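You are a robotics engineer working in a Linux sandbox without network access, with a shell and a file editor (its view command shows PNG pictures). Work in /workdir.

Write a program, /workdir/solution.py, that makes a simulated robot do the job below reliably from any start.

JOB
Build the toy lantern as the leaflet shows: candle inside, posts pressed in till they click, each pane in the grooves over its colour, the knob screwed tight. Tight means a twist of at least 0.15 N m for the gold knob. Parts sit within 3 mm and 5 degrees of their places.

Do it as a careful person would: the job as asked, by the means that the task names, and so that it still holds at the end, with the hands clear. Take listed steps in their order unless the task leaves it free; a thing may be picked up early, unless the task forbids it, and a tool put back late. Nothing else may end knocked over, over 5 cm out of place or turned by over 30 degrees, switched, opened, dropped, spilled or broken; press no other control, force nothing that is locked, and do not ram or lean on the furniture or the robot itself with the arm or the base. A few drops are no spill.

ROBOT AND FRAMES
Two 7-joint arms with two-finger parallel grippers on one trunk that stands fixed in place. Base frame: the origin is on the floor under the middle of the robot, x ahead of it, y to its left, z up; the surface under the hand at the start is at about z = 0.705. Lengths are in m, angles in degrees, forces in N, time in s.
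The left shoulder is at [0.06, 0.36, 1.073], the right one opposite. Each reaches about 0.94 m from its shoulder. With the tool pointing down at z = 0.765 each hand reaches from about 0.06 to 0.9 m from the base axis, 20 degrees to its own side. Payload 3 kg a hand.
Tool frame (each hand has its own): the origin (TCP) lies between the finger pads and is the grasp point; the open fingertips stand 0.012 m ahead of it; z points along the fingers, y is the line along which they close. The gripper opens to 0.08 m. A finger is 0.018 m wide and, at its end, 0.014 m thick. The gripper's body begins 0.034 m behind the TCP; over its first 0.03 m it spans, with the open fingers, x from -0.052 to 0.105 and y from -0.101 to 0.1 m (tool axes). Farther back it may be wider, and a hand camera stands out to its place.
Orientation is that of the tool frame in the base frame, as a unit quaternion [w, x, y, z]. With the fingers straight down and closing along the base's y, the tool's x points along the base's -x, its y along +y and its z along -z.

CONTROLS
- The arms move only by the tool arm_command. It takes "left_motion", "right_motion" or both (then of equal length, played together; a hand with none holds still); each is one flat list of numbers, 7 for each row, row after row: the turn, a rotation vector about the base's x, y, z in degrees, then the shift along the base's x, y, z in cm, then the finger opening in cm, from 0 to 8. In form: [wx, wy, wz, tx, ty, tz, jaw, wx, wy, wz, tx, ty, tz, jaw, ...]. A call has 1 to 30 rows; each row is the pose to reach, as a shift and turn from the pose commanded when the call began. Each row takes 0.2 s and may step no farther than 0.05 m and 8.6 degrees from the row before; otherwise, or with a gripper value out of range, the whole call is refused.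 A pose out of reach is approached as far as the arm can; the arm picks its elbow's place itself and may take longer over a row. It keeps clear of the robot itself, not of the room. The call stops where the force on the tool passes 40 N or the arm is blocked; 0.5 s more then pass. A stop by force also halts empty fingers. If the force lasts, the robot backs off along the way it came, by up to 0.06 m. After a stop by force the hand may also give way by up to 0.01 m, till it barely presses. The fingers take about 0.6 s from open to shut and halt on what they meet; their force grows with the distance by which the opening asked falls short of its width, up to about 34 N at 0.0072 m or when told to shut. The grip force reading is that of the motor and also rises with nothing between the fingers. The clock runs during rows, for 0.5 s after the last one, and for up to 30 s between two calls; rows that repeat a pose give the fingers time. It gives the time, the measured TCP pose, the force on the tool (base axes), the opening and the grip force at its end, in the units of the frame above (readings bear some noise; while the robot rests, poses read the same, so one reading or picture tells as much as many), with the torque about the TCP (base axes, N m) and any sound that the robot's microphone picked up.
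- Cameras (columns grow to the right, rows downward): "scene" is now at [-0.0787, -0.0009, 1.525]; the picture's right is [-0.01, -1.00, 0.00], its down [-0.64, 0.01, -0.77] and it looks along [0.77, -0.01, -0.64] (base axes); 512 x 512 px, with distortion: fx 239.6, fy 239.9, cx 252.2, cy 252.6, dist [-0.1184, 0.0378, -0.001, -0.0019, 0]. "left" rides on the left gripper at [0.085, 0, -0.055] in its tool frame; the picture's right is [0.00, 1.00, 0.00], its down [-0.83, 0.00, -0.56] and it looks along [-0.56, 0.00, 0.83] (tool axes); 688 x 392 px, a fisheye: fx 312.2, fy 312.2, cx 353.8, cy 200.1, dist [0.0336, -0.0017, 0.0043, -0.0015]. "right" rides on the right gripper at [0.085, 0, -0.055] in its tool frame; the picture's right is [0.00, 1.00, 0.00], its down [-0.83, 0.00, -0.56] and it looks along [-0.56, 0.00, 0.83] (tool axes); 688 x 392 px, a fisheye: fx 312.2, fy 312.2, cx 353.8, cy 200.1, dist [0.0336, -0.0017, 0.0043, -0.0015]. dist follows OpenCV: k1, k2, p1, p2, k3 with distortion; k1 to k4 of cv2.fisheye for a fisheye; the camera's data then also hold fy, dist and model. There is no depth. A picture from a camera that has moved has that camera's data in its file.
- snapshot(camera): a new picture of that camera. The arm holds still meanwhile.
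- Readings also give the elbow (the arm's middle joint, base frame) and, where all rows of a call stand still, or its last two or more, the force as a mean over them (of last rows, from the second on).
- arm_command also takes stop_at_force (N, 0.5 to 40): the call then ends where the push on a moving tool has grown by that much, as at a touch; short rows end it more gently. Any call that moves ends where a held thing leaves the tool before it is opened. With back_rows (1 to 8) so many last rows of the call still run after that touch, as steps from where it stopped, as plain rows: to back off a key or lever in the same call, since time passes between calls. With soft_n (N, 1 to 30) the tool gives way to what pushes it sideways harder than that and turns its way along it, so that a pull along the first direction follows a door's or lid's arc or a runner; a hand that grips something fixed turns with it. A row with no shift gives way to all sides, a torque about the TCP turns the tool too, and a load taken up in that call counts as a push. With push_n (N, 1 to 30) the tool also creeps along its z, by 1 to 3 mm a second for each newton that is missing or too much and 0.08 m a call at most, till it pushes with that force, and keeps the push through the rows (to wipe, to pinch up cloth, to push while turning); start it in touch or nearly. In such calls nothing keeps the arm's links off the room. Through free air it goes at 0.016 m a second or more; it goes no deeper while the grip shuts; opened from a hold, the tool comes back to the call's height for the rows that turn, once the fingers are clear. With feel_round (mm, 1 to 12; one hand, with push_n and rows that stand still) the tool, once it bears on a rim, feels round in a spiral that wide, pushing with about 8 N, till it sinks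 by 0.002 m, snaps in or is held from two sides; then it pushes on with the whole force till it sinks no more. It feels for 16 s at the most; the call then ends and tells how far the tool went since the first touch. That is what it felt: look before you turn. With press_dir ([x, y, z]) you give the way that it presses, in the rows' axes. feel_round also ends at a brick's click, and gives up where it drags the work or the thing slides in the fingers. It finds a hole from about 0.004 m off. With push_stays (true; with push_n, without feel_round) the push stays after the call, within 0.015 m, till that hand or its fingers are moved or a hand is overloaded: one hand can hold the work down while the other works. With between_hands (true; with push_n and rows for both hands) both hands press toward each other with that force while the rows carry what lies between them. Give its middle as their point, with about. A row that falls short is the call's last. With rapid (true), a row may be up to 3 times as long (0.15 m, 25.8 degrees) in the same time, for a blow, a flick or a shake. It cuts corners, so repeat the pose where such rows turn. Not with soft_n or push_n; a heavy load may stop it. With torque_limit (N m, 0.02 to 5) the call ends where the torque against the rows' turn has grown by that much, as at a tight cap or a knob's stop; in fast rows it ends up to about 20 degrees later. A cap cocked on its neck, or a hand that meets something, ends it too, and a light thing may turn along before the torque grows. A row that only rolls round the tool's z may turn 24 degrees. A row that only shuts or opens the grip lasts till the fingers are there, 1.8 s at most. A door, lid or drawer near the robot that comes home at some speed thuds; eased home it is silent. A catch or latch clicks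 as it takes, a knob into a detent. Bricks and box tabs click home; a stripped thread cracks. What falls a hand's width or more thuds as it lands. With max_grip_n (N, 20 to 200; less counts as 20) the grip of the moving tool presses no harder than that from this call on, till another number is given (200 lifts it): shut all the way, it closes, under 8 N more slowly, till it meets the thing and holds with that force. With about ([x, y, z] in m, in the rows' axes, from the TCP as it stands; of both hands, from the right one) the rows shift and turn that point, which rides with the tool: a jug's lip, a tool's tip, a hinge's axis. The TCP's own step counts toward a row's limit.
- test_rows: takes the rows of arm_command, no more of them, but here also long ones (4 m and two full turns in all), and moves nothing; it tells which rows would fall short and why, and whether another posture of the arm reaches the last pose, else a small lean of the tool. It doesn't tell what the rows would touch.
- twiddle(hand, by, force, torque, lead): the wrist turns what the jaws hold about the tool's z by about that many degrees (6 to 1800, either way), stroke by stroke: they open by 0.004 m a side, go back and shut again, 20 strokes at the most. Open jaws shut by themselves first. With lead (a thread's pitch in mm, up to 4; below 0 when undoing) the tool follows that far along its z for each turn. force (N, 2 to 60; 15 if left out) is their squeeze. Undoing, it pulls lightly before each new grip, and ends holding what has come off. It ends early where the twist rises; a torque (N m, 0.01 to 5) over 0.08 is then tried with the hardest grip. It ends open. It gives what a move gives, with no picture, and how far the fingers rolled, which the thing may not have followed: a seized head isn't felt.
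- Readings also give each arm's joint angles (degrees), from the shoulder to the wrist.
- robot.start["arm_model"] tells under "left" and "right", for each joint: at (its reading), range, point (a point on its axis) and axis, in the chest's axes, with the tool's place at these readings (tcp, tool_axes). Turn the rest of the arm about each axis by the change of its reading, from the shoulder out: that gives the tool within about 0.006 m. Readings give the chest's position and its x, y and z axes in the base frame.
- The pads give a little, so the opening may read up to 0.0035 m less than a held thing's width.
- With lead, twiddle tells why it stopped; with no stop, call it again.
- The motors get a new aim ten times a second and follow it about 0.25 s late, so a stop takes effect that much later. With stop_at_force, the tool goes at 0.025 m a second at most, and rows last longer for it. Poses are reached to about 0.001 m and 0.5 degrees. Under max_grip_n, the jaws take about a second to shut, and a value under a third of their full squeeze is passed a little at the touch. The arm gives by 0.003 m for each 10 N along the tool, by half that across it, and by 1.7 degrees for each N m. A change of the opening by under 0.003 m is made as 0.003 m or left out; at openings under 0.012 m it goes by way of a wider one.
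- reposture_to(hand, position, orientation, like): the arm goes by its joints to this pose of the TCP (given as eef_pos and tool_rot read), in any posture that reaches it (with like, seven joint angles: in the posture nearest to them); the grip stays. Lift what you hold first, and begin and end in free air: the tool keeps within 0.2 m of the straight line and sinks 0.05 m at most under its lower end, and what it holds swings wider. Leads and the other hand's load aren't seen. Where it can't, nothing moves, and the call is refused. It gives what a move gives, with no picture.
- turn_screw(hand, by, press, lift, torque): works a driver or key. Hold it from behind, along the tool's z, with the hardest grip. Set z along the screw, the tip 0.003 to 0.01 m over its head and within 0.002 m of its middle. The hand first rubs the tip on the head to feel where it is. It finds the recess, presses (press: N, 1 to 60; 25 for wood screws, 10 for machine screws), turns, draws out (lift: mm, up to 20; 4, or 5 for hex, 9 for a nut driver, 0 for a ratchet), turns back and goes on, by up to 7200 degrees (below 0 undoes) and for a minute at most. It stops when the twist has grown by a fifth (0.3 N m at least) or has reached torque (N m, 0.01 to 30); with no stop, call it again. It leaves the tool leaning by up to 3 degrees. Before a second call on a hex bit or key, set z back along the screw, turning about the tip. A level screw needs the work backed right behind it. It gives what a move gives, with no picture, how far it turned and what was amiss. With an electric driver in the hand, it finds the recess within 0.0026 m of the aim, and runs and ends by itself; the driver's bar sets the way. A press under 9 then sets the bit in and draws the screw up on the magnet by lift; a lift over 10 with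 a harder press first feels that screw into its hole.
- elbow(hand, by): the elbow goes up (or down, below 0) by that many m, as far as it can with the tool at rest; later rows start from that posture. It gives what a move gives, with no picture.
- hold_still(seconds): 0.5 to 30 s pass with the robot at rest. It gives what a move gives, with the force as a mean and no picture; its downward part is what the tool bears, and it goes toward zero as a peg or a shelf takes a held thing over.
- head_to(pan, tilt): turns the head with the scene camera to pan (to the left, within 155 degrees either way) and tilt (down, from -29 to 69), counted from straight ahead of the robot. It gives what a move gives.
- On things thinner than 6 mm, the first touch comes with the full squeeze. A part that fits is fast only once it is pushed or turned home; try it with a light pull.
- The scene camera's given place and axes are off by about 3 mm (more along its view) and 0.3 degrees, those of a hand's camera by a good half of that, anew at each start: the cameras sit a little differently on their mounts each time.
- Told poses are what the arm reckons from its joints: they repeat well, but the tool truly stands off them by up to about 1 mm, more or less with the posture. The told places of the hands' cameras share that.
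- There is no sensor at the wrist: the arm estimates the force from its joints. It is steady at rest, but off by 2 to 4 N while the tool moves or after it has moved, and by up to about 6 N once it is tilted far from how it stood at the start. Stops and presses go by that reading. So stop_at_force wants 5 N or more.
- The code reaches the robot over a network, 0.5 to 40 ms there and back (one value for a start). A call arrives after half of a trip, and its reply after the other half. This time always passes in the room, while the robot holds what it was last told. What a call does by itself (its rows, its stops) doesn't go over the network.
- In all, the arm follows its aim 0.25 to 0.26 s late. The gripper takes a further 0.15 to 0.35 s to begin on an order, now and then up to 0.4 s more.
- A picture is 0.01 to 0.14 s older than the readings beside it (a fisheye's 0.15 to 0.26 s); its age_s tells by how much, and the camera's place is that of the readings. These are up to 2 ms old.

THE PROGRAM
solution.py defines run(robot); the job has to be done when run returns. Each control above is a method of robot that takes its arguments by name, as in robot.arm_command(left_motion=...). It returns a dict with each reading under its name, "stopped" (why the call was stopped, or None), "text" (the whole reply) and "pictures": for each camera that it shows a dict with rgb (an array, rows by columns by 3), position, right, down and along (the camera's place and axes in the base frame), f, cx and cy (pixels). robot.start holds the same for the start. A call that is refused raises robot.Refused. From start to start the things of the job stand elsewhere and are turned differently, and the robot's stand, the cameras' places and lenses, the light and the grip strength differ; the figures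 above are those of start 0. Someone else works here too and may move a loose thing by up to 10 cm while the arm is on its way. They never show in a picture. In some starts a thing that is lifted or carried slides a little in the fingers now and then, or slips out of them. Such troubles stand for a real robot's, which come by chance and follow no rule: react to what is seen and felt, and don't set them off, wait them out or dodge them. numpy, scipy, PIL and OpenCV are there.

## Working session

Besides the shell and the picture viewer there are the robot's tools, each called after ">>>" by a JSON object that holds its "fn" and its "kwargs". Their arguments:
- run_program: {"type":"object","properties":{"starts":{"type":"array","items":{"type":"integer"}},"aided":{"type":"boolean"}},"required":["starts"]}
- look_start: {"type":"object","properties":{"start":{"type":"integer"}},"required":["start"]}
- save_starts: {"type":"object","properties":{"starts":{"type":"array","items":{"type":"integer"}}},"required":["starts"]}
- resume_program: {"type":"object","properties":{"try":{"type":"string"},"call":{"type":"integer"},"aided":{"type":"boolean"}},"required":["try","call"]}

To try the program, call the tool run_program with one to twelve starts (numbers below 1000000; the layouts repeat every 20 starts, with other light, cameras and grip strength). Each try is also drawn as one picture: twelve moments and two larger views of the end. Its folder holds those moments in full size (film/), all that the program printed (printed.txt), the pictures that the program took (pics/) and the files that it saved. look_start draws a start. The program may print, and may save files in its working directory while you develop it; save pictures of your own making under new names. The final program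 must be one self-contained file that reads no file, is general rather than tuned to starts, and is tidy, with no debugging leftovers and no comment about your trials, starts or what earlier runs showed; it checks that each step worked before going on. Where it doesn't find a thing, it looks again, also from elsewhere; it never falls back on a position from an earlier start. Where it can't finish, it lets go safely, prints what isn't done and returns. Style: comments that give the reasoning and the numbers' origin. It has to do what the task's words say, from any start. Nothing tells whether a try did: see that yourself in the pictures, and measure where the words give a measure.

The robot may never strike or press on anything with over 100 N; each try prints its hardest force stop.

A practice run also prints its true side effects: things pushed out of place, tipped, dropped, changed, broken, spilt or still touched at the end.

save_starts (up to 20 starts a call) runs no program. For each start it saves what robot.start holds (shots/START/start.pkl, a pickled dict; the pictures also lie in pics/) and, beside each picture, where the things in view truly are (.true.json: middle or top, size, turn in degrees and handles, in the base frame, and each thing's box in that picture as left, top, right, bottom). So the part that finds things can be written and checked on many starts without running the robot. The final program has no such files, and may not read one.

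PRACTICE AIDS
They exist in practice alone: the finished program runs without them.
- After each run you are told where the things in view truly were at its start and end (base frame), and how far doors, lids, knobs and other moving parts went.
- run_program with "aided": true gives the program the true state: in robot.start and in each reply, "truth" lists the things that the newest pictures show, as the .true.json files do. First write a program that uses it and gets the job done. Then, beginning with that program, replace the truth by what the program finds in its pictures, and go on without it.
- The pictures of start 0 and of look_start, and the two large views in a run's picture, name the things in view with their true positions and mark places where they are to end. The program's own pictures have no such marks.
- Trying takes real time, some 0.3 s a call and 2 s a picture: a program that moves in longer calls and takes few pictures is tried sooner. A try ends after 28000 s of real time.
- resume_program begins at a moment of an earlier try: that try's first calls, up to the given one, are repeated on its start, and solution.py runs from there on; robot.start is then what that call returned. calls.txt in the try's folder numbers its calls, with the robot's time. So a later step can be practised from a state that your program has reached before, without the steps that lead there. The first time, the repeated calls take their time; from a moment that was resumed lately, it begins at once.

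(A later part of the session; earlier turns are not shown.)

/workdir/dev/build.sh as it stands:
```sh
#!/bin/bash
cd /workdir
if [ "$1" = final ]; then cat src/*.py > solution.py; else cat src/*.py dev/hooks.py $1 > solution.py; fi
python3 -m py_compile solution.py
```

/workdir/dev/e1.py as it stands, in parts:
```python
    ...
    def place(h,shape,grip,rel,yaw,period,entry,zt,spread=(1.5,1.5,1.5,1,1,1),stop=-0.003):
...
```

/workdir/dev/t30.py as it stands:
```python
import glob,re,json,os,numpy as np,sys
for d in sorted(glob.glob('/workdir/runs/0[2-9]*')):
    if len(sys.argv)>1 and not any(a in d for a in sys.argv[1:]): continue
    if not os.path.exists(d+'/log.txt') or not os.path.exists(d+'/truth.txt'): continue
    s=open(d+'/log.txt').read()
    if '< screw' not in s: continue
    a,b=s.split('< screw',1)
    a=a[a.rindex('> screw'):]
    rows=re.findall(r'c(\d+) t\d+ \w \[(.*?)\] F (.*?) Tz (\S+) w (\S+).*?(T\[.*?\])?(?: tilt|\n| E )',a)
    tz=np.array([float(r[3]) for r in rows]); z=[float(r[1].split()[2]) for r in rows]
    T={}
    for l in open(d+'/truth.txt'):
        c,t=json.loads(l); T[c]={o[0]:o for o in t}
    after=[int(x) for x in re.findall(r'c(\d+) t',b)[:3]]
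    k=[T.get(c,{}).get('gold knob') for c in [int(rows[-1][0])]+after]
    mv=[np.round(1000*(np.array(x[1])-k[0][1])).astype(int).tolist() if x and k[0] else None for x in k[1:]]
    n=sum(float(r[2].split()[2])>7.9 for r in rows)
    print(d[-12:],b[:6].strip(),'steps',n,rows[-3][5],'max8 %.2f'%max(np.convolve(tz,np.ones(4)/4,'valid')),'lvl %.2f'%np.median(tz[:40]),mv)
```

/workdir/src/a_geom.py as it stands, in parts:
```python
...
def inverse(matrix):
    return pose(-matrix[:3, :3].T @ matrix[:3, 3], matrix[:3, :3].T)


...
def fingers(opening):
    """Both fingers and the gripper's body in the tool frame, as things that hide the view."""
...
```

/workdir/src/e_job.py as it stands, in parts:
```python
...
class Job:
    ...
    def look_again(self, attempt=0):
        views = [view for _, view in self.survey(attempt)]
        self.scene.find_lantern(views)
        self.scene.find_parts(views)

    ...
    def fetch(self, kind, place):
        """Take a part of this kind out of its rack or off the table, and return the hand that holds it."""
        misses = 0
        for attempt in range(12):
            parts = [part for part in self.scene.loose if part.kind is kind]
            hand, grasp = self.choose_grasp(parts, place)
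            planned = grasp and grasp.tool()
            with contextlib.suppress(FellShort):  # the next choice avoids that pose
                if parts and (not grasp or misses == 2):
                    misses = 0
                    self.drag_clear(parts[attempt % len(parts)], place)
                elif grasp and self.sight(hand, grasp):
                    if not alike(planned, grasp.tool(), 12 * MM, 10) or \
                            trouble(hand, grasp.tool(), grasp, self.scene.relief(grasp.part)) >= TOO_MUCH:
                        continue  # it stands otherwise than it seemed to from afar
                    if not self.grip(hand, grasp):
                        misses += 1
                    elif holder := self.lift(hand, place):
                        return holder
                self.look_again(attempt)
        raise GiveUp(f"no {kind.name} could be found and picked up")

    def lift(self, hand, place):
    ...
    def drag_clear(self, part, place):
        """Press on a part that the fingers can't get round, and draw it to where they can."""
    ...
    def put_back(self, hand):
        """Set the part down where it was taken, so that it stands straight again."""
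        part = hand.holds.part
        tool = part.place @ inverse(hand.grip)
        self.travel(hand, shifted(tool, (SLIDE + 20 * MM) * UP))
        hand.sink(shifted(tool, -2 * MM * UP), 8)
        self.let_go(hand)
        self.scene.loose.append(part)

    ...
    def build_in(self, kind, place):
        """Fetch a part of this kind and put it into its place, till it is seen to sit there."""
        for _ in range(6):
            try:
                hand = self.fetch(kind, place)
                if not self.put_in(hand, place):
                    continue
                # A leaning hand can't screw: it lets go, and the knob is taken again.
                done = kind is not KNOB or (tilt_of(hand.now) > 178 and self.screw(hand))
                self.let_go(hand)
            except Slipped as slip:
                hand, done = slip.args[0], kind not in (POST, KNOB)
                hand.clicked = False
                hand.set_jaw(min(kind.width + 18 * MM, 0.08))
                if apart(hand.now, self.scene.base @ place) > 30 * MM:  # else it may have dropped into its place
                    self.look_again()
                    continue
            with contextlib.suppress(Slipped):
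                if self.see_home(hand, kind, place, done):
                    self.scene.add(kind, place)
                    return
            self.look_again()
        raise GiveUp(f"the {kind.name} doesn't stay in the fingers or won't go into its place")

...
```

View /tmp/end038.png

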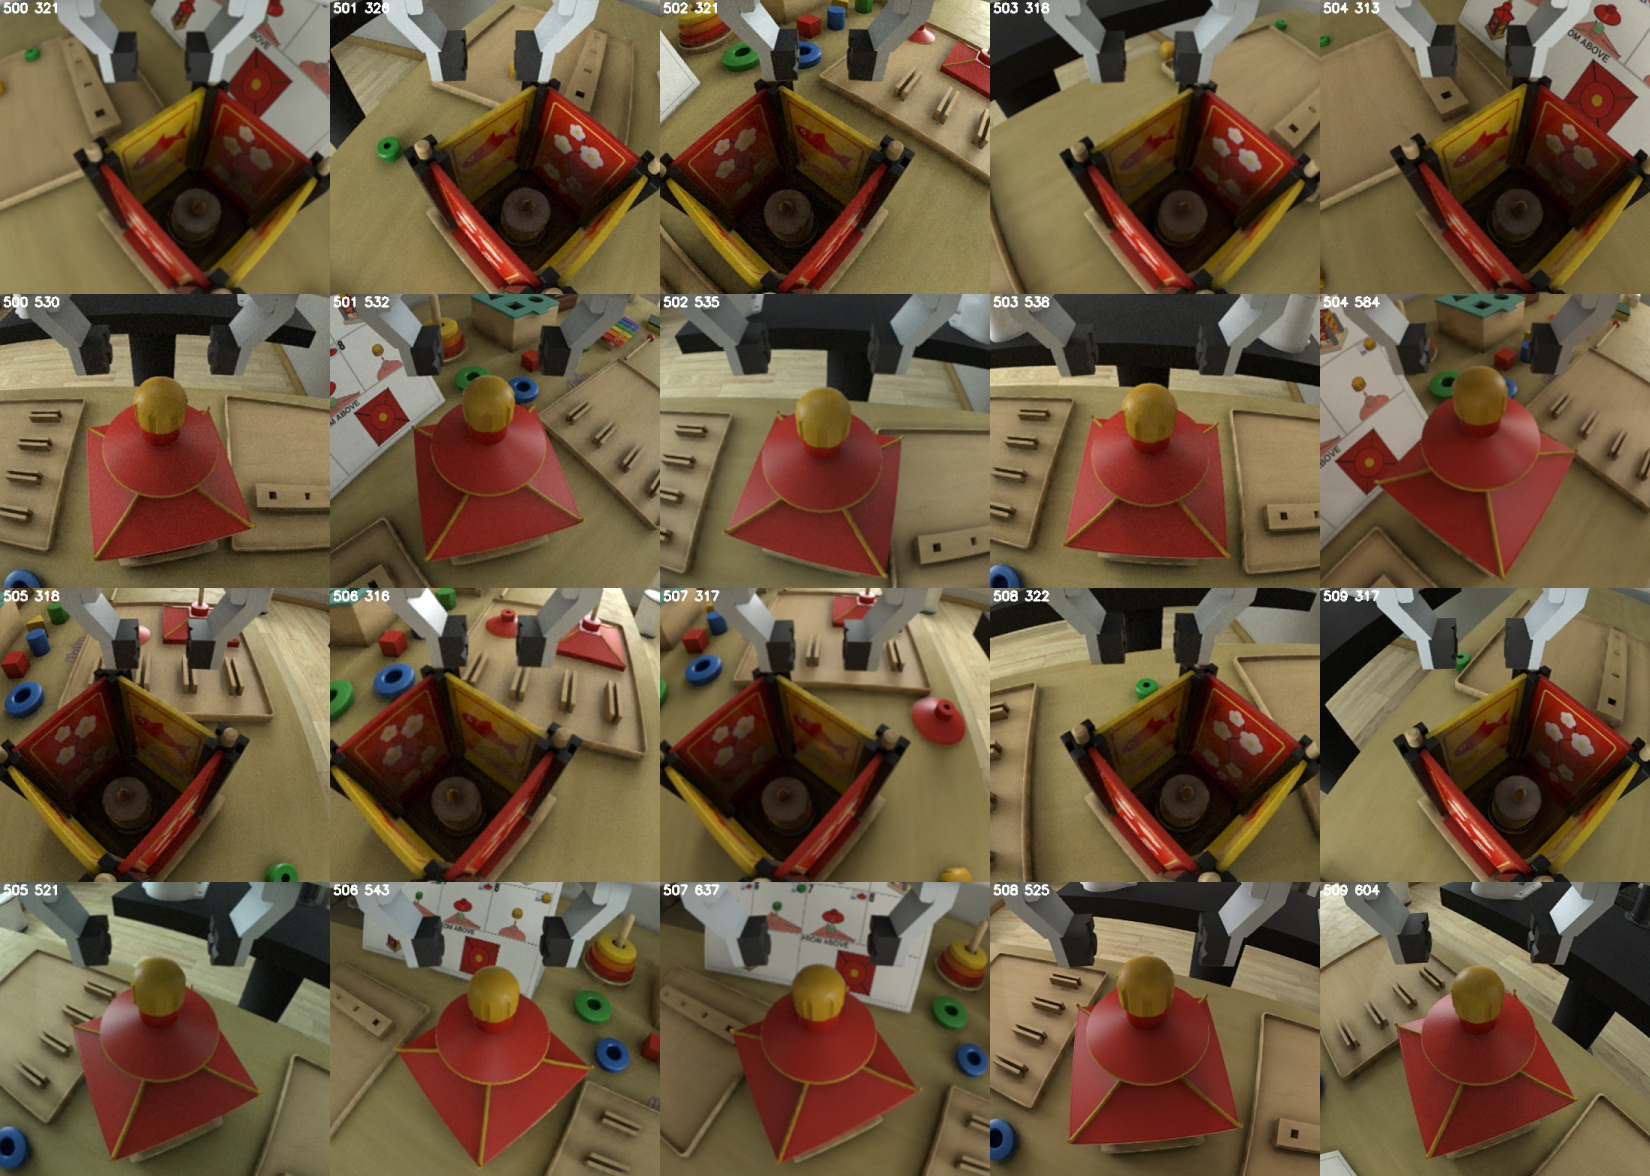

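```bash
cd /workdir; cat dev/t31.py; python3 dev/t31.py 036_ 2>&1 | cut -c1-220 | head -60; python3 dev/t30.py 036_ | cut -c1-200
```

```text
import glob,re,json,os,numpy as np,sys
w=lambda a:(a+180)%360-180
for d in sorted(glob.glob('/workdir/runs/0[2-9]*')):
    if not any(a in d for a in sys.argv[1:]): continue
    s=open(d+'/log.txt').read()
    if '< screw' not in s: continue
    a=s.split('< screw',1)[0]
    a=a[a.rindex('> enter'):]
    rows=re.findall(r'c(\d+) t\d+ \w \[(.*?)\] F (.*?) Tz (\S+) w (\S+)',a)
    T={}
    for l in open(d+'/truth.txt'):
        c,t=json.loads(l); T[c]={o[0]:o for o in t}
    turned=0; rel=0; last=None; out=[]; lvl=np.median([float(r[3]) for r in rows[:40]])
    for c,p,F,tz,wd in rows:
        p=[float(x) for x in p.split()]; t=T.get(int(c),{})
        r=(t['gold knob'][2]-t['square lantern roof'][2]) if 'gold knob' in t and 'square lantern roof' in t else None
        if last and float(wd)<30 and last[1]<30:
            dy=(last[0]-p[5]+10)%360-10; turned+=dy
            if r is not None and last[2] is not None: rel+=(last[2]-r+10)%360-10
            if turned>2130: out.append((turned,rel,float(tz)-lvl,p[2]))
        last=(p[5],float(wd),r)
    z0=out[0][3]; final=out[-3][1]
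    print(d[-12:],'final rel %d'%final,' '.join('%d/%d/%.0f/%.1f'%(a-2160,b-final,100*c,z-z0) for a,b,c,z in out[:-2][:19:1] if 1)[:330])
036_start420 final rel 2171 -26/-43/-13/0.0 -11/-28/-17/0.0 3/-14/16/-0.1 4/-12/16/-0.1 7/-11/15/0.1 8/-9/22/0.1 10/-9/41/0.0 12/-8/36/0.1 14/-7/24/0.0 16/-6/28/0.1 32/-1/28/0.0 33/-1/20/0.1 35/-1/15/0.0 37/-1/28/0.0 39/
036_start425 final rel 2173 -26/-43/-12/0.0 -11/-28/4/-0.1 3/-13/6/-0.2 18/-3/28/-0.5 20/-3/22/-0.5 22/-3/14/-0.6 24/-3/18/-0.5 26/-2/8/-0.5 28/-2/8/-0.4 43/-3/26/-0.4 45/-2/30/-0.3 47/-2/38/-0.1 49/-1/20/-0.2 51/-1/20/-
036_start428 final rel 2171 -25/-40/12/0.0 -10/-26/15/-0.4 -8/-25/4/-0.8 6/-11/6/-1.0 20/-2/34/-1.1 22/-1/32/-1.1 24/0/24/-1.1 26/0/30/-1.2 29/0/22/-1.2 30/0/30/-1.2 32/0/12/-1.2 34/0/14/-1.2
036_start431 final rel 2171 -26/-37/4/0.0 -11/-23/2/-0.1 3/-10/15/-0.5 5/-10/27/-0.1 7/-9/19/-0.1 9/-8/14/-0.1 11/-7/25/-0.1 13/-5/25/-0.1 28/-1/11/-0.3 43/-1/23/-0.4 45/-1/8/-0.3 47/-1/8/-0.5 62/-2/42/-0.4 64/-1/50/-0.4
036_start432 final rel 2174 -24/-44/-10/0.0 -9/-29/-6/-0.2 4/-15/16/-0.4 6/-14/20/-0.6 8/-13/5/-0.8 10/-12/20/-1.0 12/-10/22/-1.1 14/-9/40/-1.1 16/-7/32/-1.3 18/-6/30/-1.3 34/-2/12/-1.0 35/-2/16/-1.0 37/-2/-2/-1.0 52/-2/
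036_start433 final rel 2172 -25/-39/-2/0.0 -10/-24/5/-0.1 4/-11/21/-0.2 7/-11/16/-0.3 8/-11/13/-0.3 10/-11/9/-0.3 12/-11/17/-0.2 27/-1/33/-0.1 29/-1/29/-0.1 31/-1/30/-0.2 33/-1/30/-0.2 35/-1/22/-0.2 37/0/17/-0.2 39/0/20/
036_start434 final rel 2174 -25/-40/-6/0.0 -9/-25/2/-0.1 4/-11/25/-0.2 6/-9/38/-0.3 8/-7/30/-0.3 10/-6/32/-0.3 12/-4/28/-0.3 14/-4/32/-0.4 16/-4/40/-0.4 18/-4/29/-0.5 33/-1/34/-0.4 35/-1/47/-0.4 37/-1/47/-0.4 39/-1/42/-0
036_start435 final rel 2170 -26/-37/3/0.0 -11/-23/0/-0.1 3/-10/11/-0.5 5/-9/20/-0.8 7/-8/26/-0.9 9/-7/29/-1.2 11/-6/26/-1.5 13/-6/26/-2.0 15/-6/26/-2.3 17/-6/20/-2.8 17/-7/8/-1.8 32/-6/18/0.4 33/-5/16/0.3 35/-4/26/0.3 37
036_start436 final rel 2171 -26/-39/-19/0.0 -11/-25/4/-0.3 3/-11/13/-0.5 5/-11/22/-0.6 7/-10/11/-0.6 9/-8/-14/-0.6 24/-3/-2/-0.5 39/-3/14/-0.4 41/-3/18/-0.5 42/-3/28/-0.5 45/-2/27/-0.7 47/-2/9/-0.7 49/-2/20/-0.8 51/-2/17
036_start437 final rel 2171 -24/-37/-6/0.0 -10/-23/5/-0.2 4/-9/13/-0.2 6/-9/10/-0.3 8/-8/11/-0.3 24/-1/9/-0.3 38/-1/23/-0.1 40/-1/30/-0.2 42/-1/38/-0.3 44/-1/34/-0.2 46/-1/30/-0.2 48/0/21/-0.2 50/0/20/-0.1 53/0/8/-0.2
036_start438 final rel 2177 -25/-45/-9/0.0 -11/-30/-2/0.0 3/-15/15/0.0 5/-14/21/0.0 7/-12/23/0.0 9/-10/23/0.0 11/-8/32/0.0 13/-7/29/0.0 15/-7/19/0.1 17/-7/25/0.1 32/-4/29/0.3 34/-4/43/0.3 36/-3/46/0.3 38/-2/45/0.3 40/-1/
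036_start447 final rel 2168 -25/-38/-2/0.0 -10/-24/16/-0.1 -9/-22/22/-0.1 -6/-20/15/-0.1 -4/-18/11/-0.1 10/-7/7/0.0 25/-6/12/-0.1 40/0/14/0.0 41/0/27/-0.1 43/0/24/-0.1 46/0/30/-0.1 48/0/29/-0.1 50/0/31/-0.1 52/-1/28/-0.1
036_start420 True steps 17 T[0, -1, 4] max8 0.40 lvl 0.07 [[1, -1, -2], [1, -1, -2], [1, -1, -2]]
036_start425 True steps 16 T[4, 0, 4] max8 0.35 lvl 0.05 [[-1, 1, -1], [-1, 1, -1], [-1, 1, -1]]
036_start428 True steps 11 T[1, 0, 4] max8 0.29 lvl -0.01 [[-1, 0, -1], [-1, 0, -1], [-1, 0, -1]]
036_start431 True steps 17 T[2, -1, 3] max8 0.33 lvl -0.04 [[0, 0, -1], [0, 0, -1], [0, 0, -1]]
036_start432 True steps 31 T[-3, 0, 3] max8 0.34 lvl 0.04 [[0, 0, -1], [0, 0, -1], [0, 0, -1]]
036_start433 True steps 14 T[3, 0, 3] max8 0.17 lvl -0.15 [[-1, 0, -1], [-1, 0, -1], [-1, 0, -1]]
036_start434 True steps 17 T[2, 0, 3] max8 0.51 lvl 0.09 [[0, 0, -1], [0, 0, -1], [0, 0, -1]]
036_start435 True steps 18 T[0, 0, 4] max8 0.29 lvl -0.01 [[0, -1, -1], [0, -1, -1], [0, -1, -1]]
036_start436 True steps 50 T[-1, 0, 3] max8 0.35 lvl 0.08 [[1, 0, -1], [1, 0, -1], [1, 0, -1]]
036_start437 True steps 14 T[5, 0, 3] max8 0.27 lvl -0.06 [[0, 1, -1], [0, 1, -1], [0, 1, -1]]
036_start438 True steps 17 T[3, 0, 4] max8 0.60 lvl 0.17 [[0, 0, -1], [0, 0, -1], [0, 0, -1]]
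036_start447 True steps 15 T[2, 0, 4] max8 0.22 lvl -0.08 [[0, 1, -1], [0, 1, -1], [0, 1, -1]]
```

```bash
cd /workdir && python3 - <<'E'
p='src/e_job.py'
s=open(p).read()
def rep(a,b):
    global s
    assert s.count(a)==1,(a,s.count(a))
    s=s.replace(a,b)
rep('''                    misses = 0
                    self.drag_clear(parts[attempt % len(parts)], place)
''','''                    print(f"There is no room to grip the {kind.name}: it is drawn clear.")
                    misses = 0
                    self.drag_clear(parts[attempt % len(parts)], place)
''')
rep('''                        return holder
                self.look_again(attempt)
''','''                        return holder
                print(f"Looking for the {kind.name} again.")
                self.look_again(attempt)
''')
rep('''        part = hand.holds.part
        tool = part.place @ inverse(hand.grip)
''','''        part = hand.holds.part
        print(f"The {part.kind.name} is put back.")
        tool = part.place @ inverse(hand.grip)
''')
rep('''            except Slipped as slip:
''','''            except Slipped as slip:
                print(f"The {kind.name} slipped out of the fingers.")
''')
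rep('''                    return
            self.look_again()
''','''                    return
            print(f"The {kind.name} is not in its place.")
            self.look_again()
''')
open(p,'w').write(s)
E
dev/build.sh dev/none.py
```

```text
(no output)
```

>>> {"fn": "run_program", "kwargs": {"starts": [510,511,512,513,514,515,516,517,518,519], "aided": true}}

```text
start 510: the program ran to its end; ended at 686 s after 477 calls; force stops 0; side effects: none; picture: runs/039_start510/film.png
truly, at the start (base frame, m): lantern base middle [0.648, 0.028, 0.72], turned -163.0 degrees; toy candle middle [0.526, 0.502, 0.729], turned -174.0 degrees; red picture pane middle [0.682, -0.21, 0.759], turned -90.0 degrees; yellow picture pane middle [0.622, -0.21, 0.759], turned -90.0 degrees; yellow picture pane middle [0.502, -0.21, 0.759], turned -90.0 degrees; red picture pane middle [0.562, -0.21, 0.759], turned -90.0 degrees; square lantern roof middle [0.534, -0.352, 0.758], turned -90.0 degrees; green lantern bead middle [0.591, 0.488, 0.713], turned 19.0 degrees; round lantern roof middle [0.677, -0.337, 0.724], turned -49.0 degrees; lantern post middle [0.646, 0.376, 0.774], turned -88.0 degrees; lantern post middle [0.648, 0.316, 0.774], turned -88.0 degrees; lantern post middle [0.65, 0.256, 0.774], turned -88.0 degrees; lantern post middle [0.652, 0.196, 0.774], turned -88.0 degrees; gold knob middle [0.48, 0.363, 0.721], turned -130.0 degrees; tray of lantern posts middle [0.589, 0.284, 0.715], turned -88.0 degrees; tray of lantern panes middle [0.59, -0.29, 0.716], turned -90.0 degrees
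truly, at the end (base frame, m): lantern base middle [0.645, 0.029, 0.72], turned -162.0 degrees; yellow picture pane middle [0.605, 0.016, 0.778], turned -72.0 degrees; red picture pane middle [0.657, -0.011, 0.778], turned -162.0 degrees; square lantern roof middle [0.645, 0.028, 0.878], turned -72.0 degrees; green lantern bead middle [0.645, 0.029, 0.879], turned 26.0 degrees; round lantern roof middle [0.645, 0.029, 0.901], turned -34.0 degrees; lantern post middle [0.617, -0.024, 0.777], turned 18.0 degrees; lantern post middle [0.697, 0.001, 0.777], turned 18.0 degrees; lantern post middle [0.592, 0.056, 0.777], turned -73.0 degrees; gold knob middle [0.645, 0.028, 0.926], turned -107.0 degrees; tray of lantern panes middle [0.59, -0.29, 0.716], turned -90.0 degrees; tray of lantern posts middle [0.589, 0.284, 0.715], turned -88.0 degrees; glockenspiel mallet middle [0.712, -0.57, 0.713], turned -90.0 degrees; middle birch drawer middle [0.581, -0.378, 0.591], slid to 0.0 (shut 0.0, open 0.304)
truly, parts that move: left birch drawer slides from 0 (shut) to 304 (open) mm: 0 at the start, 0 to 0 on the way, 0 at the end; top grey drawer slides from 0 (shut) to 296 (open) mm: 0 at the start, 0 to 0 on the way, 0 at the end; middle birch drawer slides from 0 (shut) to 304 (open) mm: 0 at the start, 0 to 0 on the way, 0 at the end
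The lantern is built and its knob is tight.

start 511: the program ran to its end; ended at 732 s after 518 calls; force stops 0; side effects: none; picture: runs/039_start511/film.png
truly, at the start (base frame, m): lantern base middle [0.611, -0.083, 0.72], turned -41.0 degrees; toy candle middle [0.464, -0.131, 0.729], turned -28.0 degrees; red picture pane middle [0.632, -0.31, 0.759], turned -90.0 degrees; yellow picture pane middle [0.572, -0.31, 0.759], turned -90.0 degrees; yellow picture pane middle [0.452, -0.31, 0.759], turned -90.0 degrees; red picture pane middle [0.512, -0.31, 0.759], turned -90.0 degrees; square lantern roof middle [0.484, -0.452, 0.758], turned -90.0 degrees; green lantern bead middle [0.551, 0.299, 0.718], turned 146.0 degrees; round lantern roof middle [0.62, -0.445, 0.724], turned -90.0 degrees; lantern post middle [0.605, 0.28, 0.774], turned -90.0 degrees; lantern post middle [0.605, 0.22, 0.774], turned -90.0 degrees; lantern post middle [0.605, 0.16, 0.774], turned -90.0 degrees; lantern post middle [0.605, 0.1, 0.774], turned -90.0 degrees; gold knob middle [0.381, 0.264, 0.716], turned -23.0 degrees; tray of lantern posts middle [0.545, 0.19, 0.715], turned -90.0 degrees; tray of lantern panes middle [0.54, -0.39, 0.716], turned -90.0 degrees
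truly, at the end (base frame, m): lantern base middle [0.612, -0.083, 0.72], turned -42.0 degrees; yellow picture pane middle [0.581, -0.054, 0.778], turned -132.0 degrees; red picture pane middle [0.584, -0.113, 0.778], turned 138.0 degrees; square lantern roof middle [0.612, -0.082, 0.878], turned -42.0 degrees; round lantern roof middle [0.612, -0.081, 0.901], turned -96.0 degrees; lantern post middle [0.553, -0.086, 0.777], turned -43.0 degrees; lantern post middle [0.615, -0.142, 0.777], turned -43.0 degrees; lantern post middle [0.61, -0.023, 0.777], turned -133.0 degrees; gold knob middle [0.612, -0.082, 0.926], turned -5.0 degrees; tray of lantern panes middle [0.54, -0.39, 0.716], turned -90.0 degrees; tray of lantern posts middle [0.545, 0.19, 0.715], turned -90.0 degrees; blue cylinder block middle [0.758, -0.393, 0.724], turned -73.0 degrees; green hexagon block middle [0.758, -0.499, 0.724], turned -39.0 degrees; yellow triangle block middle [0.785, -0.443, 0.724], turned -56.0 degrees; blue stacking ring middle [0.735, -0.27, 0.714], turned -90.0 degrees; middle birch drawer middle [0.531, -0.478, 0.591], slid to 0.0 (shut 0.0, open 0.304)
truly, parts that move: left birch drawer slides from 0 (shut) to 304 (open) mm: 0 at the start, 0 to 0 on the way, 0 at the end; top grey drawer slides from 0 (shut) to 296 (open) mm: 0 at the start, 0 to 0 on the way, 0 at the end; middle birch drawer slides from 0 (shut) to 304 (open) mm: 0 at the start, 0 to 0 on the way, 0 at the end
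Looking for the candle again.
The lantern is built and its knob is tight.

start 512: the program ran to its end; ended at 717 s after 511 calls; force stops 0; side effects: none; picture: runs/039_start512/film.png
truly, at the start (base frame, m): lantern base middle [0.688, -0.02, 0.72], turned 163.0 degrees; toy candle middle [0.622, 0.165, 0.734], turned 21.0 degrees; red picture pane middle [0.732, -0.26, 0.759], turned -90.0 degrees; yellow picture pane middle [0.672, -0.26, 0.759], turned -90.0 degrees; yellow picture pane middle [0.552, -0.26, 0.759], turned -90.0 degrees; red picture pane middle [0.612, -0.26, 0.759], turned -90.0 degrees; square lantern roof middle [0.584, -0.402, 0.758], turned -90.0 degrees; green lantern bead middle [0.567, -0.049, 0.713], turned -143.0 degrees; round lantern roof middle [0.715, -0.406, 0.724], turned -153.0 degrees; lantern post middle [0.709, 0.319, 0.774], turned -94.0 degrees; lantern post middle [0.704, 0.259, 0.774], turned -94.0 degrees; lantern post middle [0.7, 0.2, 0.774], turned -94.0 degrees; lantern post middle [0.695, 0.14, 0.774], turned -94.0 degrees; gold knob middle [0.529, 0.231, 0.721], turned -100.0 degrees; tray of lantern panes middle [0.64, -0.34, 0.716], turned -90.0 degrees; tray of lantern posts middle [0.642, 0.234, 0.715], turned -94.0 degrees
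truly, at the end (base frame, m): lantern base middle [0.688, -0.02, 0.72], turned 162.0 degrees; red picture pane middle [0.675, -0.06, 0.778], turned 162.0 degrees; yellow picture pane middle [0.648, -0.008, 0.778], turned -108.0 degrees; square lantern roof middle [0.688, -0.019, 0.878], turned -108.0 degrees; green lantern bead middle [0.688, -0.019, 0.879], turned -117.0 degrees; round lantern roof middle [0.688, -0.019, 0.901], turned -156.0 degrees; lantern post middle [0.635, -0.047, 0.777], turned -18.0 degrees; lantern post middle [0.715, -0.073, 0.777], turned -108.0 degrees; lantern post middle [0.662, 0.033, 0.777], turned -108.0 degrees; gold knob middle [0.688, -0.019, 0.926], turned -66.0 degrees; tray of lantern panes middle [0.639, -0.34, 0.716], turned -90.0 degrees; tray of lantern posts middle [0.642, 0.234, 0.715], turned -94.0 degrees
truly, parts that move: left birch drawer slides from 0 (shut) to 304 (open) mm: 0 at the start, 0 to 0 on the way, 0 at the end; top grey drawer slides from 0 (shut) to 296 (open) mm: 0 at the start, 0 to 0 on the way, 0 at the end; middle birch drawer slides from 0 (shut) to 304 (open) mm: 0 at the start, 0 to 0 on the way, 0 at the end
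Looking for the candle again.
The lantern is built and its knob is tight.

start 513: the program ran to its end; ended at 682 s after 475 calls; force stops 0; side effects: none; picture: runs/039_start513/film.png
truly, at the start (base frame, m): lantern base middle [0.706, -0.01, 0.72], turned 65.0 degrees; toy candle middle [0.474, 0.184, 0.729], turned -95.0 degrees; red picture pane middle [0.732, -0.21, 0.759], turned -90.0 degrees; yellow picture pane middle [0.672, -0.21, 0.759], turned -90.0 degrees; yellow picture pane middle [0.552, -0.21, 0.759], turned -90.0 degrees; red picture pane middle [0.612, -0.21, 0.759], turned -90.0 degrees; square lantern roof middle [0.584, -0.352, 0.758], turned -90.0 degrees; green lantern bead middle [0.638, 0.219, 0.718], turned -48.0 degrees; round lantern roof middle [0.72, -0.345, 0.724], turned -90.0 degrees; lantern post middle [0.705, 0.38, 0.774], turned -90.0 degrees; lantern post middle [0.705, 0.32, 0.774], turned -90.0 degrees; lantern post middle [0.705, 0.26, 0.774], turned -90.0 degrees; lantern post middle [0.705, 0.2, 0.774], turned -90.0 degrees; gold knob middle [0.502, 0.004, 0.716], turned 107.0 degrees; tray of lantern panes middle [0.64, -0.29, 0.716], turned -90.0 degrees; tray of lantern posts middle [0.645, 0.29, 0.715], turned -90.0 degrees
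truly, at the end (base frame, m): lantern base middle [0.707, -0.008, 0.72], turned 63.0 degrees; yellow picture pane middle [0.688, -0.046, 0.778], turned 153.0 degrees; red picture pane middle [0.669, 0.011, 0.778], turned -116.0 degrees; square lantern roof middle [0.708, -0.008, 0.878], turned -26.0 degrees; green lantern bead middle [0.708, -0.007, 0.879], turned -44.0 degrees; round lantern roof middle [0.708, -0.007, 0.901], turned -93.0 degrees; lantern post middle [0.726, -0.064, 0.777], turned -27.0 degrees; lantern post middle [0.688, 0.048, 0.777], turned -27.0 degrees; lantern post middle [0.651, -0.027, 0.777], turned -117.0 degrees; gold knob middle [0.708, -0.008, 0.926], turned 160.0 degrees; tray of lantern panes middle [0.64, -0.29, 0.716], turned -90.0 degrees; tray of lantern posts middle [0.644, 0.29, 0.715], turned -90.0 degrees
truly, parts that move: left birch drawer slides from 0 (shut) to 304 (open) mm: 0 at the start, 0 to 0 on the way, 0 at the end; top grey drawer slides from 0 (shut) to 296 (open) mm: 0 at the start, 0 to 0 on the way, 0 at the end; middle birch drawer slides from 0 (shut) to 304 (open) mm: 0 at the start, 0 to 0 on the way, 0 at the end
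The lantern is built and its knob is tight.

start 514: the program ran to its end; ended at 749 s after 526 calls; force stops 0; side effects: none; picture: runs/039_start514/film.png
truly, at the start (base frame, m): lantern base middle [0.619, -0.115, 0.72], turned 138.0 degrees; toy candle middle [0.476, -0.083, 0.729], turned 37.0 degrees; red picture pane middle [0.632, -0.31, 0.759], turned -90.0 degrees; yellow picture pane middle [0.572, -0.31, 0.759], turned -90.0 degrees; yellow picture pane middle [0.452, -0.31, 0.759], turned -90.0 degrees; red picture pane middle [0.512, -0.31, 0.759], turned -90.0 degrees; square lantern roof middle [0.484, -0.452, 0.758], turned -90.0 degrees; green lantern bead middle [0.433, 0.206, 0.718], turned 100.0 degrees; round lantern roof middle [0.62, -0.445, 0.724], turned -90.0 degrees; lantern post middle [0.613, 0.243, 0.774], turned -96.0 degrees; lantern post middle [0.607, 0.183, 0.774], turned -96.0 degrees; lantern post middle [0.601, 0.124, 0.774], turned -96.0 degrees; lantern post middle [0.594, 0.064, 0.774], turned -96.0 degrees; gold knob middle [0.539, 0.254, 0.721], turned -40.0 degrees; lantern leaflet middle [0.859, 0.068, 0.838], turned -88.0 degrees; tray of lantern panes middle [0.54, -0.39, 0.716], turned -90.0 degrees
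truly, at the end (base frame, m): lantern base middle [0.621, -0.117, 0.72], turned 136.0 degrees; yellow picture pane middle [0.591, -0.088, 0.778], turned -134.0 degrees; red picture pane middle [0.593, -0.147, 0.778], turned 136.0 degrees; square lantern roof middle [0.622, -0.116, 0.878], turned -43.0 degrees; round lantern roof middle [0.621, -0.116, 0.901], turned -80.0 degrees; lantern post middle [0.562, -0.118, 0.777], turned -44.0 degrees; lantern post middle [0.62, -0.057, 0.777], turned -134.0 degrees; lantern post middle [0.623, -0.176, 0.777], turned -134.0 degrees; gold knob middle [0.622, -0.116, 0.926], turned 33.0 degrees; tray of lantern panes middle [0.541, -0.39, 0.716], turned -90.0 degrees; tray of lantern posts middle [0.544, 0.16, 0.715], turned -96.0 degrees; blue cylinder block middle [0.758, -0.393, 0.724], turned -73.0 degrees; green hexagon block middle [0.758, -0.499, 0.724], turned -39.0 degrees; yellow triangle block middle [0.785, -0.443, 0.724], turned -56.0 degrees; blue stacking ring middle [0.735, -0.27, 0.714], turned -90.0 degrees; middle birch drawer middle [0.531, -0.478, 0.591], slid to 0.0 (shut 0.0, open 0.304)
truly, parts that move: left birch drawer slides from 0 (shut) to 304 (open) mm: 0 at the start, 0 to 0 on the way, 0 at the end; top grey drawer slides from 0 (shut) to 296 (open) mm: 0 at the start, 0 to 0 on the way, 0 at the end; middle birch drawer slides from 0 (shut) to 304 (open) mm: 0 at the start, 0 to 0 on the way, 0 at the end
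There is no room to grip the bead: it is drawn clear.
Looking for the bead again.
The lantern is built and its knob is tight.

start 515: the program ran to its end; ended at 693 s after 487 calls; force stops 0; side effects: none; picture: runs/039_start515/film.png
truly, at the start (base frame, m): lantern base middle [0.505, -0.109, 0.72], turned -35.0 degrees; toy candle middle [0.349, -0.131, 0.729], turned -10.0 degrees; red picture pane middle [0.582, -0.31, 0.759], turned -90.0 degrees; yellow picture pane middle [0.522, -0.31, 0.759], turned -90.0 degrees; yellow picture pane middle [0.402, -0.31, 0.759], turned -90.0 degrees; red picture pane middle [0.462, -0.31, 0.759], turned -90.0 degrees; square lantern roof middle [0.434, -0.452, 0.758], turned -90.0 degrees; green lantern bead middle [0.373, 0.369, 0.713], turned 128.0 degrees; round lantern roof middle [0.57, -0.445, 0.724], turned -90.0 degrees; lantern post middle [0.542, 0.256, 0.774], turned -86.0 degrees; lantern post middle [0.546, 0.197, 0.774], turned -86.0 degrees; lantern post middle [0.551, 0.137, 0.774], turned -86.0 degrees; lantern post middle [0.555, 0.077, 0.774], turned -86.0 degrees; gold knob middle [0.408, 0.185, 0.721], turned -20.0 degrees; lantern leaflet middle [0.799, 0.087, 0.838], turned -100.0 degrees; tray of lantern panes middle [0.49, -0.39, 0.716], turned -90.0 degrees
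truly, at the end (base frame, m): lantern base middle [0.503, -0.105, 0.72], turned -33.0 degrees; yellow picture pane middle [0.468, -0.082, 0.778], turned -124.0 degrees; red picture pane middle [0.48, -0.139, 0.778], turned 147.0 degrees; square lantern roof middle [0.504, -0.105, 0.878], turned -33.0 degrees; round lantern roof middle [0.505, -0.105, 0.901], turned -85.0 degrees; lantern post middle [0.445, -0.117, 0.777], turned -33.0 degrees; lantern post middle [0.515, -0.163, 0.777], turned -33.0 degrees; lantern post middle [0.491, -0.047, 0.777], turned -123.0 degrees; gold knob middle [0.504, -0.105, 0.926], turned 37.0 degrees; tray of lantern panes middle [0.49, -0.39, 0.716], turned -90.0 degrees; blue cylinder block middle [0.708, -0.393, 0.724], turned -73.0 degrees; green hexagon block middle [0.708, -0.499, 0.724], turned -39.0 degrees; yellow triangle block middle [0.735, -0.443, 0.724], turned -56.0 degrees; tray of lantern posts middle [0.489, 0.163, 0.715], turned -86.0 degrees; blue stacking ring middle [0.685, -0.27, 0.714], turned -90.0 degrees; red cube block middle [0.73, -0.34, 0.721], turned -90.0 degrees
truly, parts that move: shape sorter lid turns from 0 (shut) to 115 (open) degrees: -0 at the start, -0 to -0 on the way, -0 at the end; left birch drawer slides from 0 (shut) to 304 (open) mm: 0 at the start, 0 to 0 on the way, 0 at the end; top grey drawer slides from 0 (shut) to 296 (open) mm: 0 at the start, 0 to 0 on the way, 0 at the end; middle birch drawer slides from 0 (shut) to 304 (open) mm: 0 at the start, 0 to 0 on the way, 0 at the end
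The lantern is built and its knob is tight.

start 516: the program ran to its end; ended at 662 s after 485 calls; force stops 0; side effects: none; picture: runs/039_start516/film.png
truly, at the start (base frame, m): lantern base middle [0.489, 0.038, 0.72], turned 100.0 degrees; toy candle middle [0.427, 0.42, 0.734], turned -61.0 degrees; red picture pane middle [0.532, -0.16, 0.759], turned -90.0 degrees; yellow picture pane middle [0.472, -0.16, 0.759], turned -90.0 degrees; yellow picture pane middle [0.352, -0.16, 0.759], turned -90.0 degrees; red picture pane middle [0.412, -0.16, 0.759], turned -90.0 degrees; square lantern roof middle [0.384, -0.302, 0.758], turned -90.0 degrees; green lantern bead middle [0.329, 0.441, 0.718], turned 60.0 degrees; round lantern roof middle [0.503, -0.317, 0.724], turned 88.0 degrees; lantern post middle [0.505, 0.43, 0.774], turned -90.0 degrees; lantern post middle [0.505, 0.37, 0.774], turned -90.0 degrees; lantern post middle [0.505, 0.31, 0.774], turned -90.0 degrees; lantern post middle [0.505, 0.25, 0.774], turned -90.0 degrees; gold knob middle [0.339, 0.071, 0.716], turned -163.0 degrees; blue stacking ring middle [0.635, -0.12, 0.714], turned -90.0 degrees; tray of lantern panes middle [0.44, -0.24, 0.716], turned -90.0 degrees
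truly, at the end (base frame, m): lantern base middle [0.492, 0.039, 0.72], turned 96.0 degrees; red picture pane middle [0.451, 0.034, 0.778], turned -84.0 degrees; yellow picture pane middle [0.497, -0.003, 0.778], turned -174.0 degrees; square lantern roof middle [0.493, 0.038, 0.878], turned -84.0 degrees; green lantern bead middle [0.493, 0.038, 0.879], turned 35.0 degrees; round lantern roof middle [0.493, 0.038, 0.901], turned 87.0 degrees; lantern post middle [0.446, 0.076, 0.777], turned 5.0 degrees; lantern post middle [0.455, -0.007, 0.777], turned 6.0 degrees; lantern post middle [0.538, 0.001, 0.777], turned 6.0 degrees; gold knob middle [0.493, 0.038, 0.926], turned -122.0 degrees; tray of lantern posts middle [0.445, 0.34, 0.715], turned -90.0 degrees; glockenspiel mallet middle [0.562, -0.52, 0.713], turned -90.0 degrees; green hexagon block middle [0.658, -0.349, 0.724], turned -39.0 degrees; tray of lantern panes middle [0.44, -0.24, 0.716], turned -90.0 degrees; toy glockenspiel middle [0.65, -0.52, 0.718], turned -90.0 degrees; yellow triangle block middle [0.685, -0.293, 0.724], turned -56.0 degrees
truly, parts that move: shape sorter lid turns from 0 (shut) to 115 (open) degrees: -0 at the start, -0 to -0 on the way, -0 at the end; left birch drawer slides from 0 (shut) to 304 (open) mm: 0 at the start, 0 to 0 on the way, 0 at the end; top grey drawer slides from 0 (shut) to 296 (open) mm: 0 at the start, 0 to 0 on the way, 0 at the end; middle birch drawer slides from 0 (shut) to 304 (open) mm: 0 at the start, 0 to 0 on the way, 0 at the end
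The lantern is built and its knob is tight.

start 517: the program ran to its end; ended at 817 s after 575 calls; force stops 1, the hardest at 40 N; side effects: none; picture: runs/039_start517/film.png
truly, at the start (base frame, m): lantern base middle [0.606, -0.069, 0.72], turned 123.0 degrees; toy candle middle [0.528, 0.167, 0.734], turned 19.0 degrees; red picture pane middle [0.633, -0.254, 0.759], turned -93.0 degrees; yellow picture pane middle [0.573, -0.251, 0.759], turned -93.0 degrees; yellow picture pane middle [0.453, -0.245, 0.759], turned -93.0 degrees; red picture pane middle [0.513, -0.248, 0.759], turned -93.0 degrees; square lantern roof middle [0.479, -0.389, 0.758], turned -93.0 degrees; green lantern bead middle [0.43, 0.115, 0.718], turned 108.0 degrees; round lantern roof middle [0.623, -0.36, 0.724], turned -109.0 degrees; lantern post middle [0.609, 0.321, 0.774], turned -93.0 degrees; lantern post middle [0.605, 0.261, 0.774], turned -93.0 degrees; lantern post middle [0.602, 0.202, 0.774], turned -93.0 degrees; lantern post middle [0.598, 0.142, 0.774], turned -93.0 degrees; gold knob middle [0.43, 0.309, 0.721], turned -167.0 degrees; tray of lantern panes middle [0.538, -0.329, 0.716], turned -93.0 degrees; tray of lantern posts middle [0.543, 0.235, 0.715], turned -93.0 degrees
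truly, at the end (base frame, m): lantern base middle [0.607, -0.069, 0.72], turned 120.0 degrees; yellow picture pane middle [0.586, -0.033, 0.778], turned -150.0 degrees; yellow picture pane middle [0.628, -0.106, 0.778], turned -151.0 degrees; red picture pane middle [0.571, -0.09, 0.778], turned 120.0 degrees; square lantern roof middle [0.606, -0.069, 0.878], turned -60.0 degrees; round lantern roof middle [0.606, -0.069, 0.901], turned -125.0 degrees; lantern post middle [0.55, -0.053, 0.777], turned -61.0 degrees; lantern post middle [0.591, -0.126, 0.777], turned -61.0 degrees; lantern post middle [0.664, -0.085, 0.777], turned -61.0 degrees; lantern post middle [0.623, -0.012, 0.777], turned -150.0 degrees; gold knob middle [0.606, -0.069, 0.926], turned -116.0 degrees; tray of lantern panes middle [0.538, -0.329, 0.716], turned -93.0 degrees; tray of lantern posts middle [0.544, 0.235, 0.715], turned -93.0 degrees; green hexagon block middle [0.758, -0.449, 0.724], turned -39.0 degrees; blue cylinder block middle [0.758, -0.343, 0.724], turned -73.0 degrees; glockenspiel mallet middle [0.662, -0.62, 0.713], turned -90.0 degrees
truly, parts that move: left birch drawer slides from 0 (shut) to 304 (open) mm: 0 at the start, 0 to 0 on the way, 0 at the end; top grey drawer slides from 0 (shut) to 296 (open) mm: 0 at the start, 0 to 0 on the way, 0 at the end; middle birch drawer slides from 0 (shut) to 304 (open) mm: 0 at the start, 0 to 0 on the way, 0 at the end
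There is no room to grip the bead: it is drawn clear.
Looking for the bead again.
There is no room to grip the knob: it is drawn clear.
Looking for the knob again.
The lantern is built and its knob is tight.

start 518: the program ran to its end; ended at 769 s after 519 calls; force stops 0; side effects: none; picture: runs/039_start518/film.png
truly, at the start (base frame, m): lantern base middle [0.618, -0.101, 0.72], turned 105.0 degrees; toy candle middle [0.507, 0.155, 0.734], turned -32.0 degrees; red picture pane middle [0.682, -0.31, 0.759], turned -90.0 degrees; yellow picture pane middle [0.622, -0.31, 0.759], turned -90.0 degrees; yellow picture pane middle [0.502, -0.31, 0.759], turned -90.0 degrees; red picture pane middle [0.562, -0.31, 0.759], turned -90.0 degrees; square lantern roof middle [0.534, -0.452, 0.758], turned -90.0 degrees; green lantern bead middle [0.507, -0.163, 0.713], turned 27.0 degrees; round lantern roof middle [0.655, -0.418, 0.724], turned 93.0 degrees; lantern post middle [0.655, 0.28, 0.774], turned -90.0 degrees; lantern post middle [0.655, 0.22, 0.774], turned -90.0 degrees; lantern post middle [0.655, 0.16, 0.774], turned -90.0 degrees; lantern post middle [0.655, 0.1, 0.774], turned -90.0 degrees; gold knob middle [0.436, 0.204, 0.716], turned 91.0 degrees; tray of lantern panes middle [0.59, -0.39, 0.716], turned -90.0 degrees; tray of lantern posts middle [0.595, 0.19, 0.715], turned -90.0 degrees
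truly, at the end (base frame, m): lantern base middle [0.621, -0.099, 0.72], turned 103.0 degrees; yellow picture pane middle [0.631, -0.14, 0.778], turned -167.0 degrees; red picture pane middle [0.581, -0.109, 0.778], turned -77.0 degrees; square lantern roof middle [0.621, -0.099, 0.878], turned -77.0 degrees; round lantern roof middle [0.621, -0.099, 0.901], turned 96.0 degrees; lantern post middle [0.571, -0.068, 0.777], turned 13.0 degrees; lantern post middle [0.589, -0.15, 0.777], turned 13.0 degrees; lantern post middle [0.653, -0.049, 0.777], turned -77.0 degrees; lantern post middle [0.671, -0.131, 0.777], turned -167.0 degrees; gold knob middle [0.621, -0.099, 0.926], turned 120.0 degrees; tray of lantern panes middle [0.591, -0.39, 0.716], turned -90.0 degrees; tray of lantern posts middle [0.595, 0.19, 0.715], turned -90.0 degrees; middle birch drawer middle [0.581, -0.478, 0.591], slid to 0.0 (shut 0.0, open 0.304)
truly, parts that move: left birch drawer slides from 0 (shut) to 304 (open) mm: 0 at the start, 0 to 0 on the way, 0 at the end; top grey drawer slides from 0 (shut) to 296 (open) mm: 0 at the start, 0 to 0 on the way, 0 at the end; middle birch drawer slides from 0 (shut) to 304 (open) mm: 0 at the start, 0 to 0 on the way, 0 at the end
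Looking for the candle again.
The lantern is built and its knob is tight.

start 519: the program ran to its end; ended at 1214 s after 879 calls; force stops 0; side effects: none; picture: runs/039_start519/film.png
truly, at the start (base frame, m): lantern base middle [0.716, -0.075, 0.72], turned 7.0 degrees; toy candle middle [0.588, -0.059, 0.729], turned 53.0 degrees; red picture pane middle [0.733, -0.251, 0.759], turned -91.0 degrees; yellow picture pane middle [0.673, -0.25, 0.759], turned -91.0 degrees; yellow picture pane middle [0.553, -0.248, 0.759], turned -91.0 degrees; red picture pane middle [0.613, -0.249, 0.759], turned -91.0 degrees; square lantern roof middle [0.584, -0.39, 0.758], turned -91.0 degrees; green lantern bead middle [0.625, 0.319, 0.718], turned -31.0 degrees; round lantern roof middle [0.72, -0.385, 0.724], turned -91.0 degrees; lantern post middle [0.705, 0.33, 0.774], turned -90.0 degrees; lantern post middle [0.705, 0.27, 0.774], turned -90.0 degrees; lantern post middle [0.705, 0.21, 0.774], turned -90.0 degrees; lantern post middle [0.705, 0.15, 0.774], turned -90.0 degrees; gold knob middle [0.528, 0.176, 0.721], turned 91.0 degrees; tray of lantern panes middle [0.641, -0.329, 0.716], turned -91.0 degrees; tray of lantern posts middle [0.645, 0.24, 0.715], turned -90.0 degrees
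truly, at the end (base frame, m): lantern base middle [0.728, -0.066, 0.72], turned -19.0 degrees; red picture pane middle [0.714, -0.106, 0.778], turned 161.0 degrees; yellow picture pane middle [0.688, -0.053, 0.778], turned -108.0 degrees; red picture pane middle [0.741, -0.026, 0.778], turned 161.0 degrees; square lantern roof middle [0.729, -0.066, 0.878], turned -109.0 degrees; green lantern bead middle [0.729, -0.066, 0.879], turned -50.0 degrees; round lantern roof middle [0.729, -0.066, 0.901], turned -115.0 degrees; lantern post middle [0.675, -0.093, 0.777], turned -18.0 degrees; lantern post middle [0.781, -0.04, 0.777], turned -19.0 degrees; lantern post middle [0.702, -0.013, 0.777], turned -108.0 degrees; gold knob middle [0.729, -0.066, 0.926], turned 89.0 degrees; tray of lantern panes middle [0.641, -0.329, 0.716], turned -91.0 degrees; tray of lantern posts middle [0.645, 0.24, 0.715], turned -90.0 degrees
truly, parts that move: middle birch drawer slides from 0 (shut) to 304 (open) mm: 0 at the start, 0 to 0 on the way, 0 at the end; left birch drawer slides from 0 (shut) to 304 (open) mm: 0 at the start, 0 to 0 on the way, 0 at the end; top grey drawer slides from 0 (shut) to 296 (open) mm: 0 at the start, 0 to 0 on the way, 0 at the end
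The knob is not in its place.
Looking for the knob again.
Looking for the knob again.
Looking for the knob again.
Looking for the knob again.
Looking for the knob again.
Looking for the knob again.
Looking for the knob again.
Looking for the knob again.
Looking for the knob again.
Looking for the knob again.
Looking for the knob again.
Looking for the knob again.
Not finished: no knob could be found and picked up. Not built in: knob.
```

```bash
cd /workdir && grep -n -B6 -A5 "passed its limit" runs/039_start517/log.txt | cut -c1-230; echo; n=$(grep -n "^> screw" runs/039_start519/log.txt | head -1 | cut -d: -f1); m=$(grep -n "^< screw" runs/039_start519/log.txt | head -1 | cut -d: -f1); echo $n $m; sed -n "$((m-3)),$((m+40))p" runs/039_start519/log.txt | cut -c1-200
```

```text
633-    c430 t615 l [431.1 308.9 745.8 0.0 0.0 -30.2] F 0.7 -2.0 -0.1 Tz 0.1 w 0.0 row 10 (left hand): TOUCH   E 133 J -18 24 14 152 -54 7 19
634-    c431 t616 l [431.2 308.9 745.6 0.1 -0.1 -30.2] F 1.6 -2.1 9.0 Tz 0.12 w 0.0    E 133 J -18 24 14 152 -54 7 19
635-    c432 t617 l [439.9 311.0 745.5 -0.1 0.1 -30.3] F -3.9 -3.2 8.9 Tz 0.05 w 0.0    E 132 J -20 25 16 151 -52 8 16
636-    c433 t618 l [450.8 314.0 745.5 -0.1 0.1 -30.3] F -3.2 -3.0 7.8 Tz 0.07 w 0.0    E 132 J -21 26 17 149 -51 9 14
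637-    c434 t620 l [461.9 317.1 745.4 -0.1 0.0 -30.3] F -2.6 -2.7 8.0 Tz 0.03 w 0.0    E 132 J -22 27 18 148 -49 10 13
638-    c435 t621 l [471.7 319.9 745.6 -0.1 0.1 -30.3] F -3.4 -3.0 6.0 Tz 0.1 w 0.0    E 132 J -23 27 19 146 -48 12 11
639:    c436 t623 l [481.1 322.8 745.5 -0.1 0.1 -30.3] F 0.2 -2.9 -0.6 Tz 0.0 w 9.9 row 4 (left hand): the force on the tool passed its limit at 40 N (the readings are from after the stop)   E 131 J -24 28 20 145 -47 13 10
640-    c437 t624 l [481.5 322.5 759.7 -0.1 0.1 -30.3] F 2.1 -1.8 -0.6 Tz -0.01 w 0.0    E 132 J -26 26 23 146 -44 14 7
641-> survey 
642-    c439 t626 l [459.1 420.3 1020.5 0.0 15.1 0.0] F 0.1 -2.6 0.7 Tz -0.04 w 0.0    E 139 J -56 -18 46 138 10 70 -18
643-    c441 t629 r [459.8 -120.1 1019.4 -0.2 15.1 -0.0] F 0.4 0.7 -0.6 Tz 0.01 w 80.0    E 134 J -62 -34 82 126 37 81 1
644-    c444 t631 r [660.2 -119.7 1020.4 -0.1 15.1 -0.1] F 2.8 -0.5 -1.7 Tz 0.04 w 80.0    E 126 J -116 -48 115 81 43 94 -2

640sed: invalid option -- '3'
Usage: sed [OPTION]... {script-only-if-no-other-script} [input-file]...

  -n, --quiet, --silent
                 suppress automatic printing of pattern space
      --debug
                 annotate program execution
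  -e script, --expression=script
                 add the script to the commands to be executed
  -f script-file, --file=script-file
                 add the contents of script-file to the commands to be executed
  --follow-symlinks
                 follow symlinks when processing in place
  -i[SUFFIX], --in-place[=SUFFIX]
                 edit files in place (makes backup if SUFFIX supplied)
  -l N, --line-length=N
                 specify the desired line-wrap length for the 'l' command
  --posix
                 disable all GNU extensions.
  -E, -r, --regexp-extended
                 use extended regular expressions in the script
                 (for portability use POSIX -E).
  -s, --separate
                 consider files as separate rather than as a single,
                 continuous long stream.
      --sandbox
                 operate in sandbox mode (disable e/r/w commands).
  -u, --unbuffered
                 load minimal amounts of data from the input files and flush
                 the output buffers more often
  -z, --null-data
                 separate lines by NUL characters
      --help     display this help and exit
      --version  output version information and exit

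If no -e, --expression, -f, or --file option is given, then the first
non-option argument is taken as the sed script to interpret.  All
remaining arguments are names of input files; if no input files are
specified, then the standard input is read.

GNU sed home page: <https://www.gnu.org/software/sed/>.
General help using GNU software: <https://www.gnu.org/gethelp/>.
```

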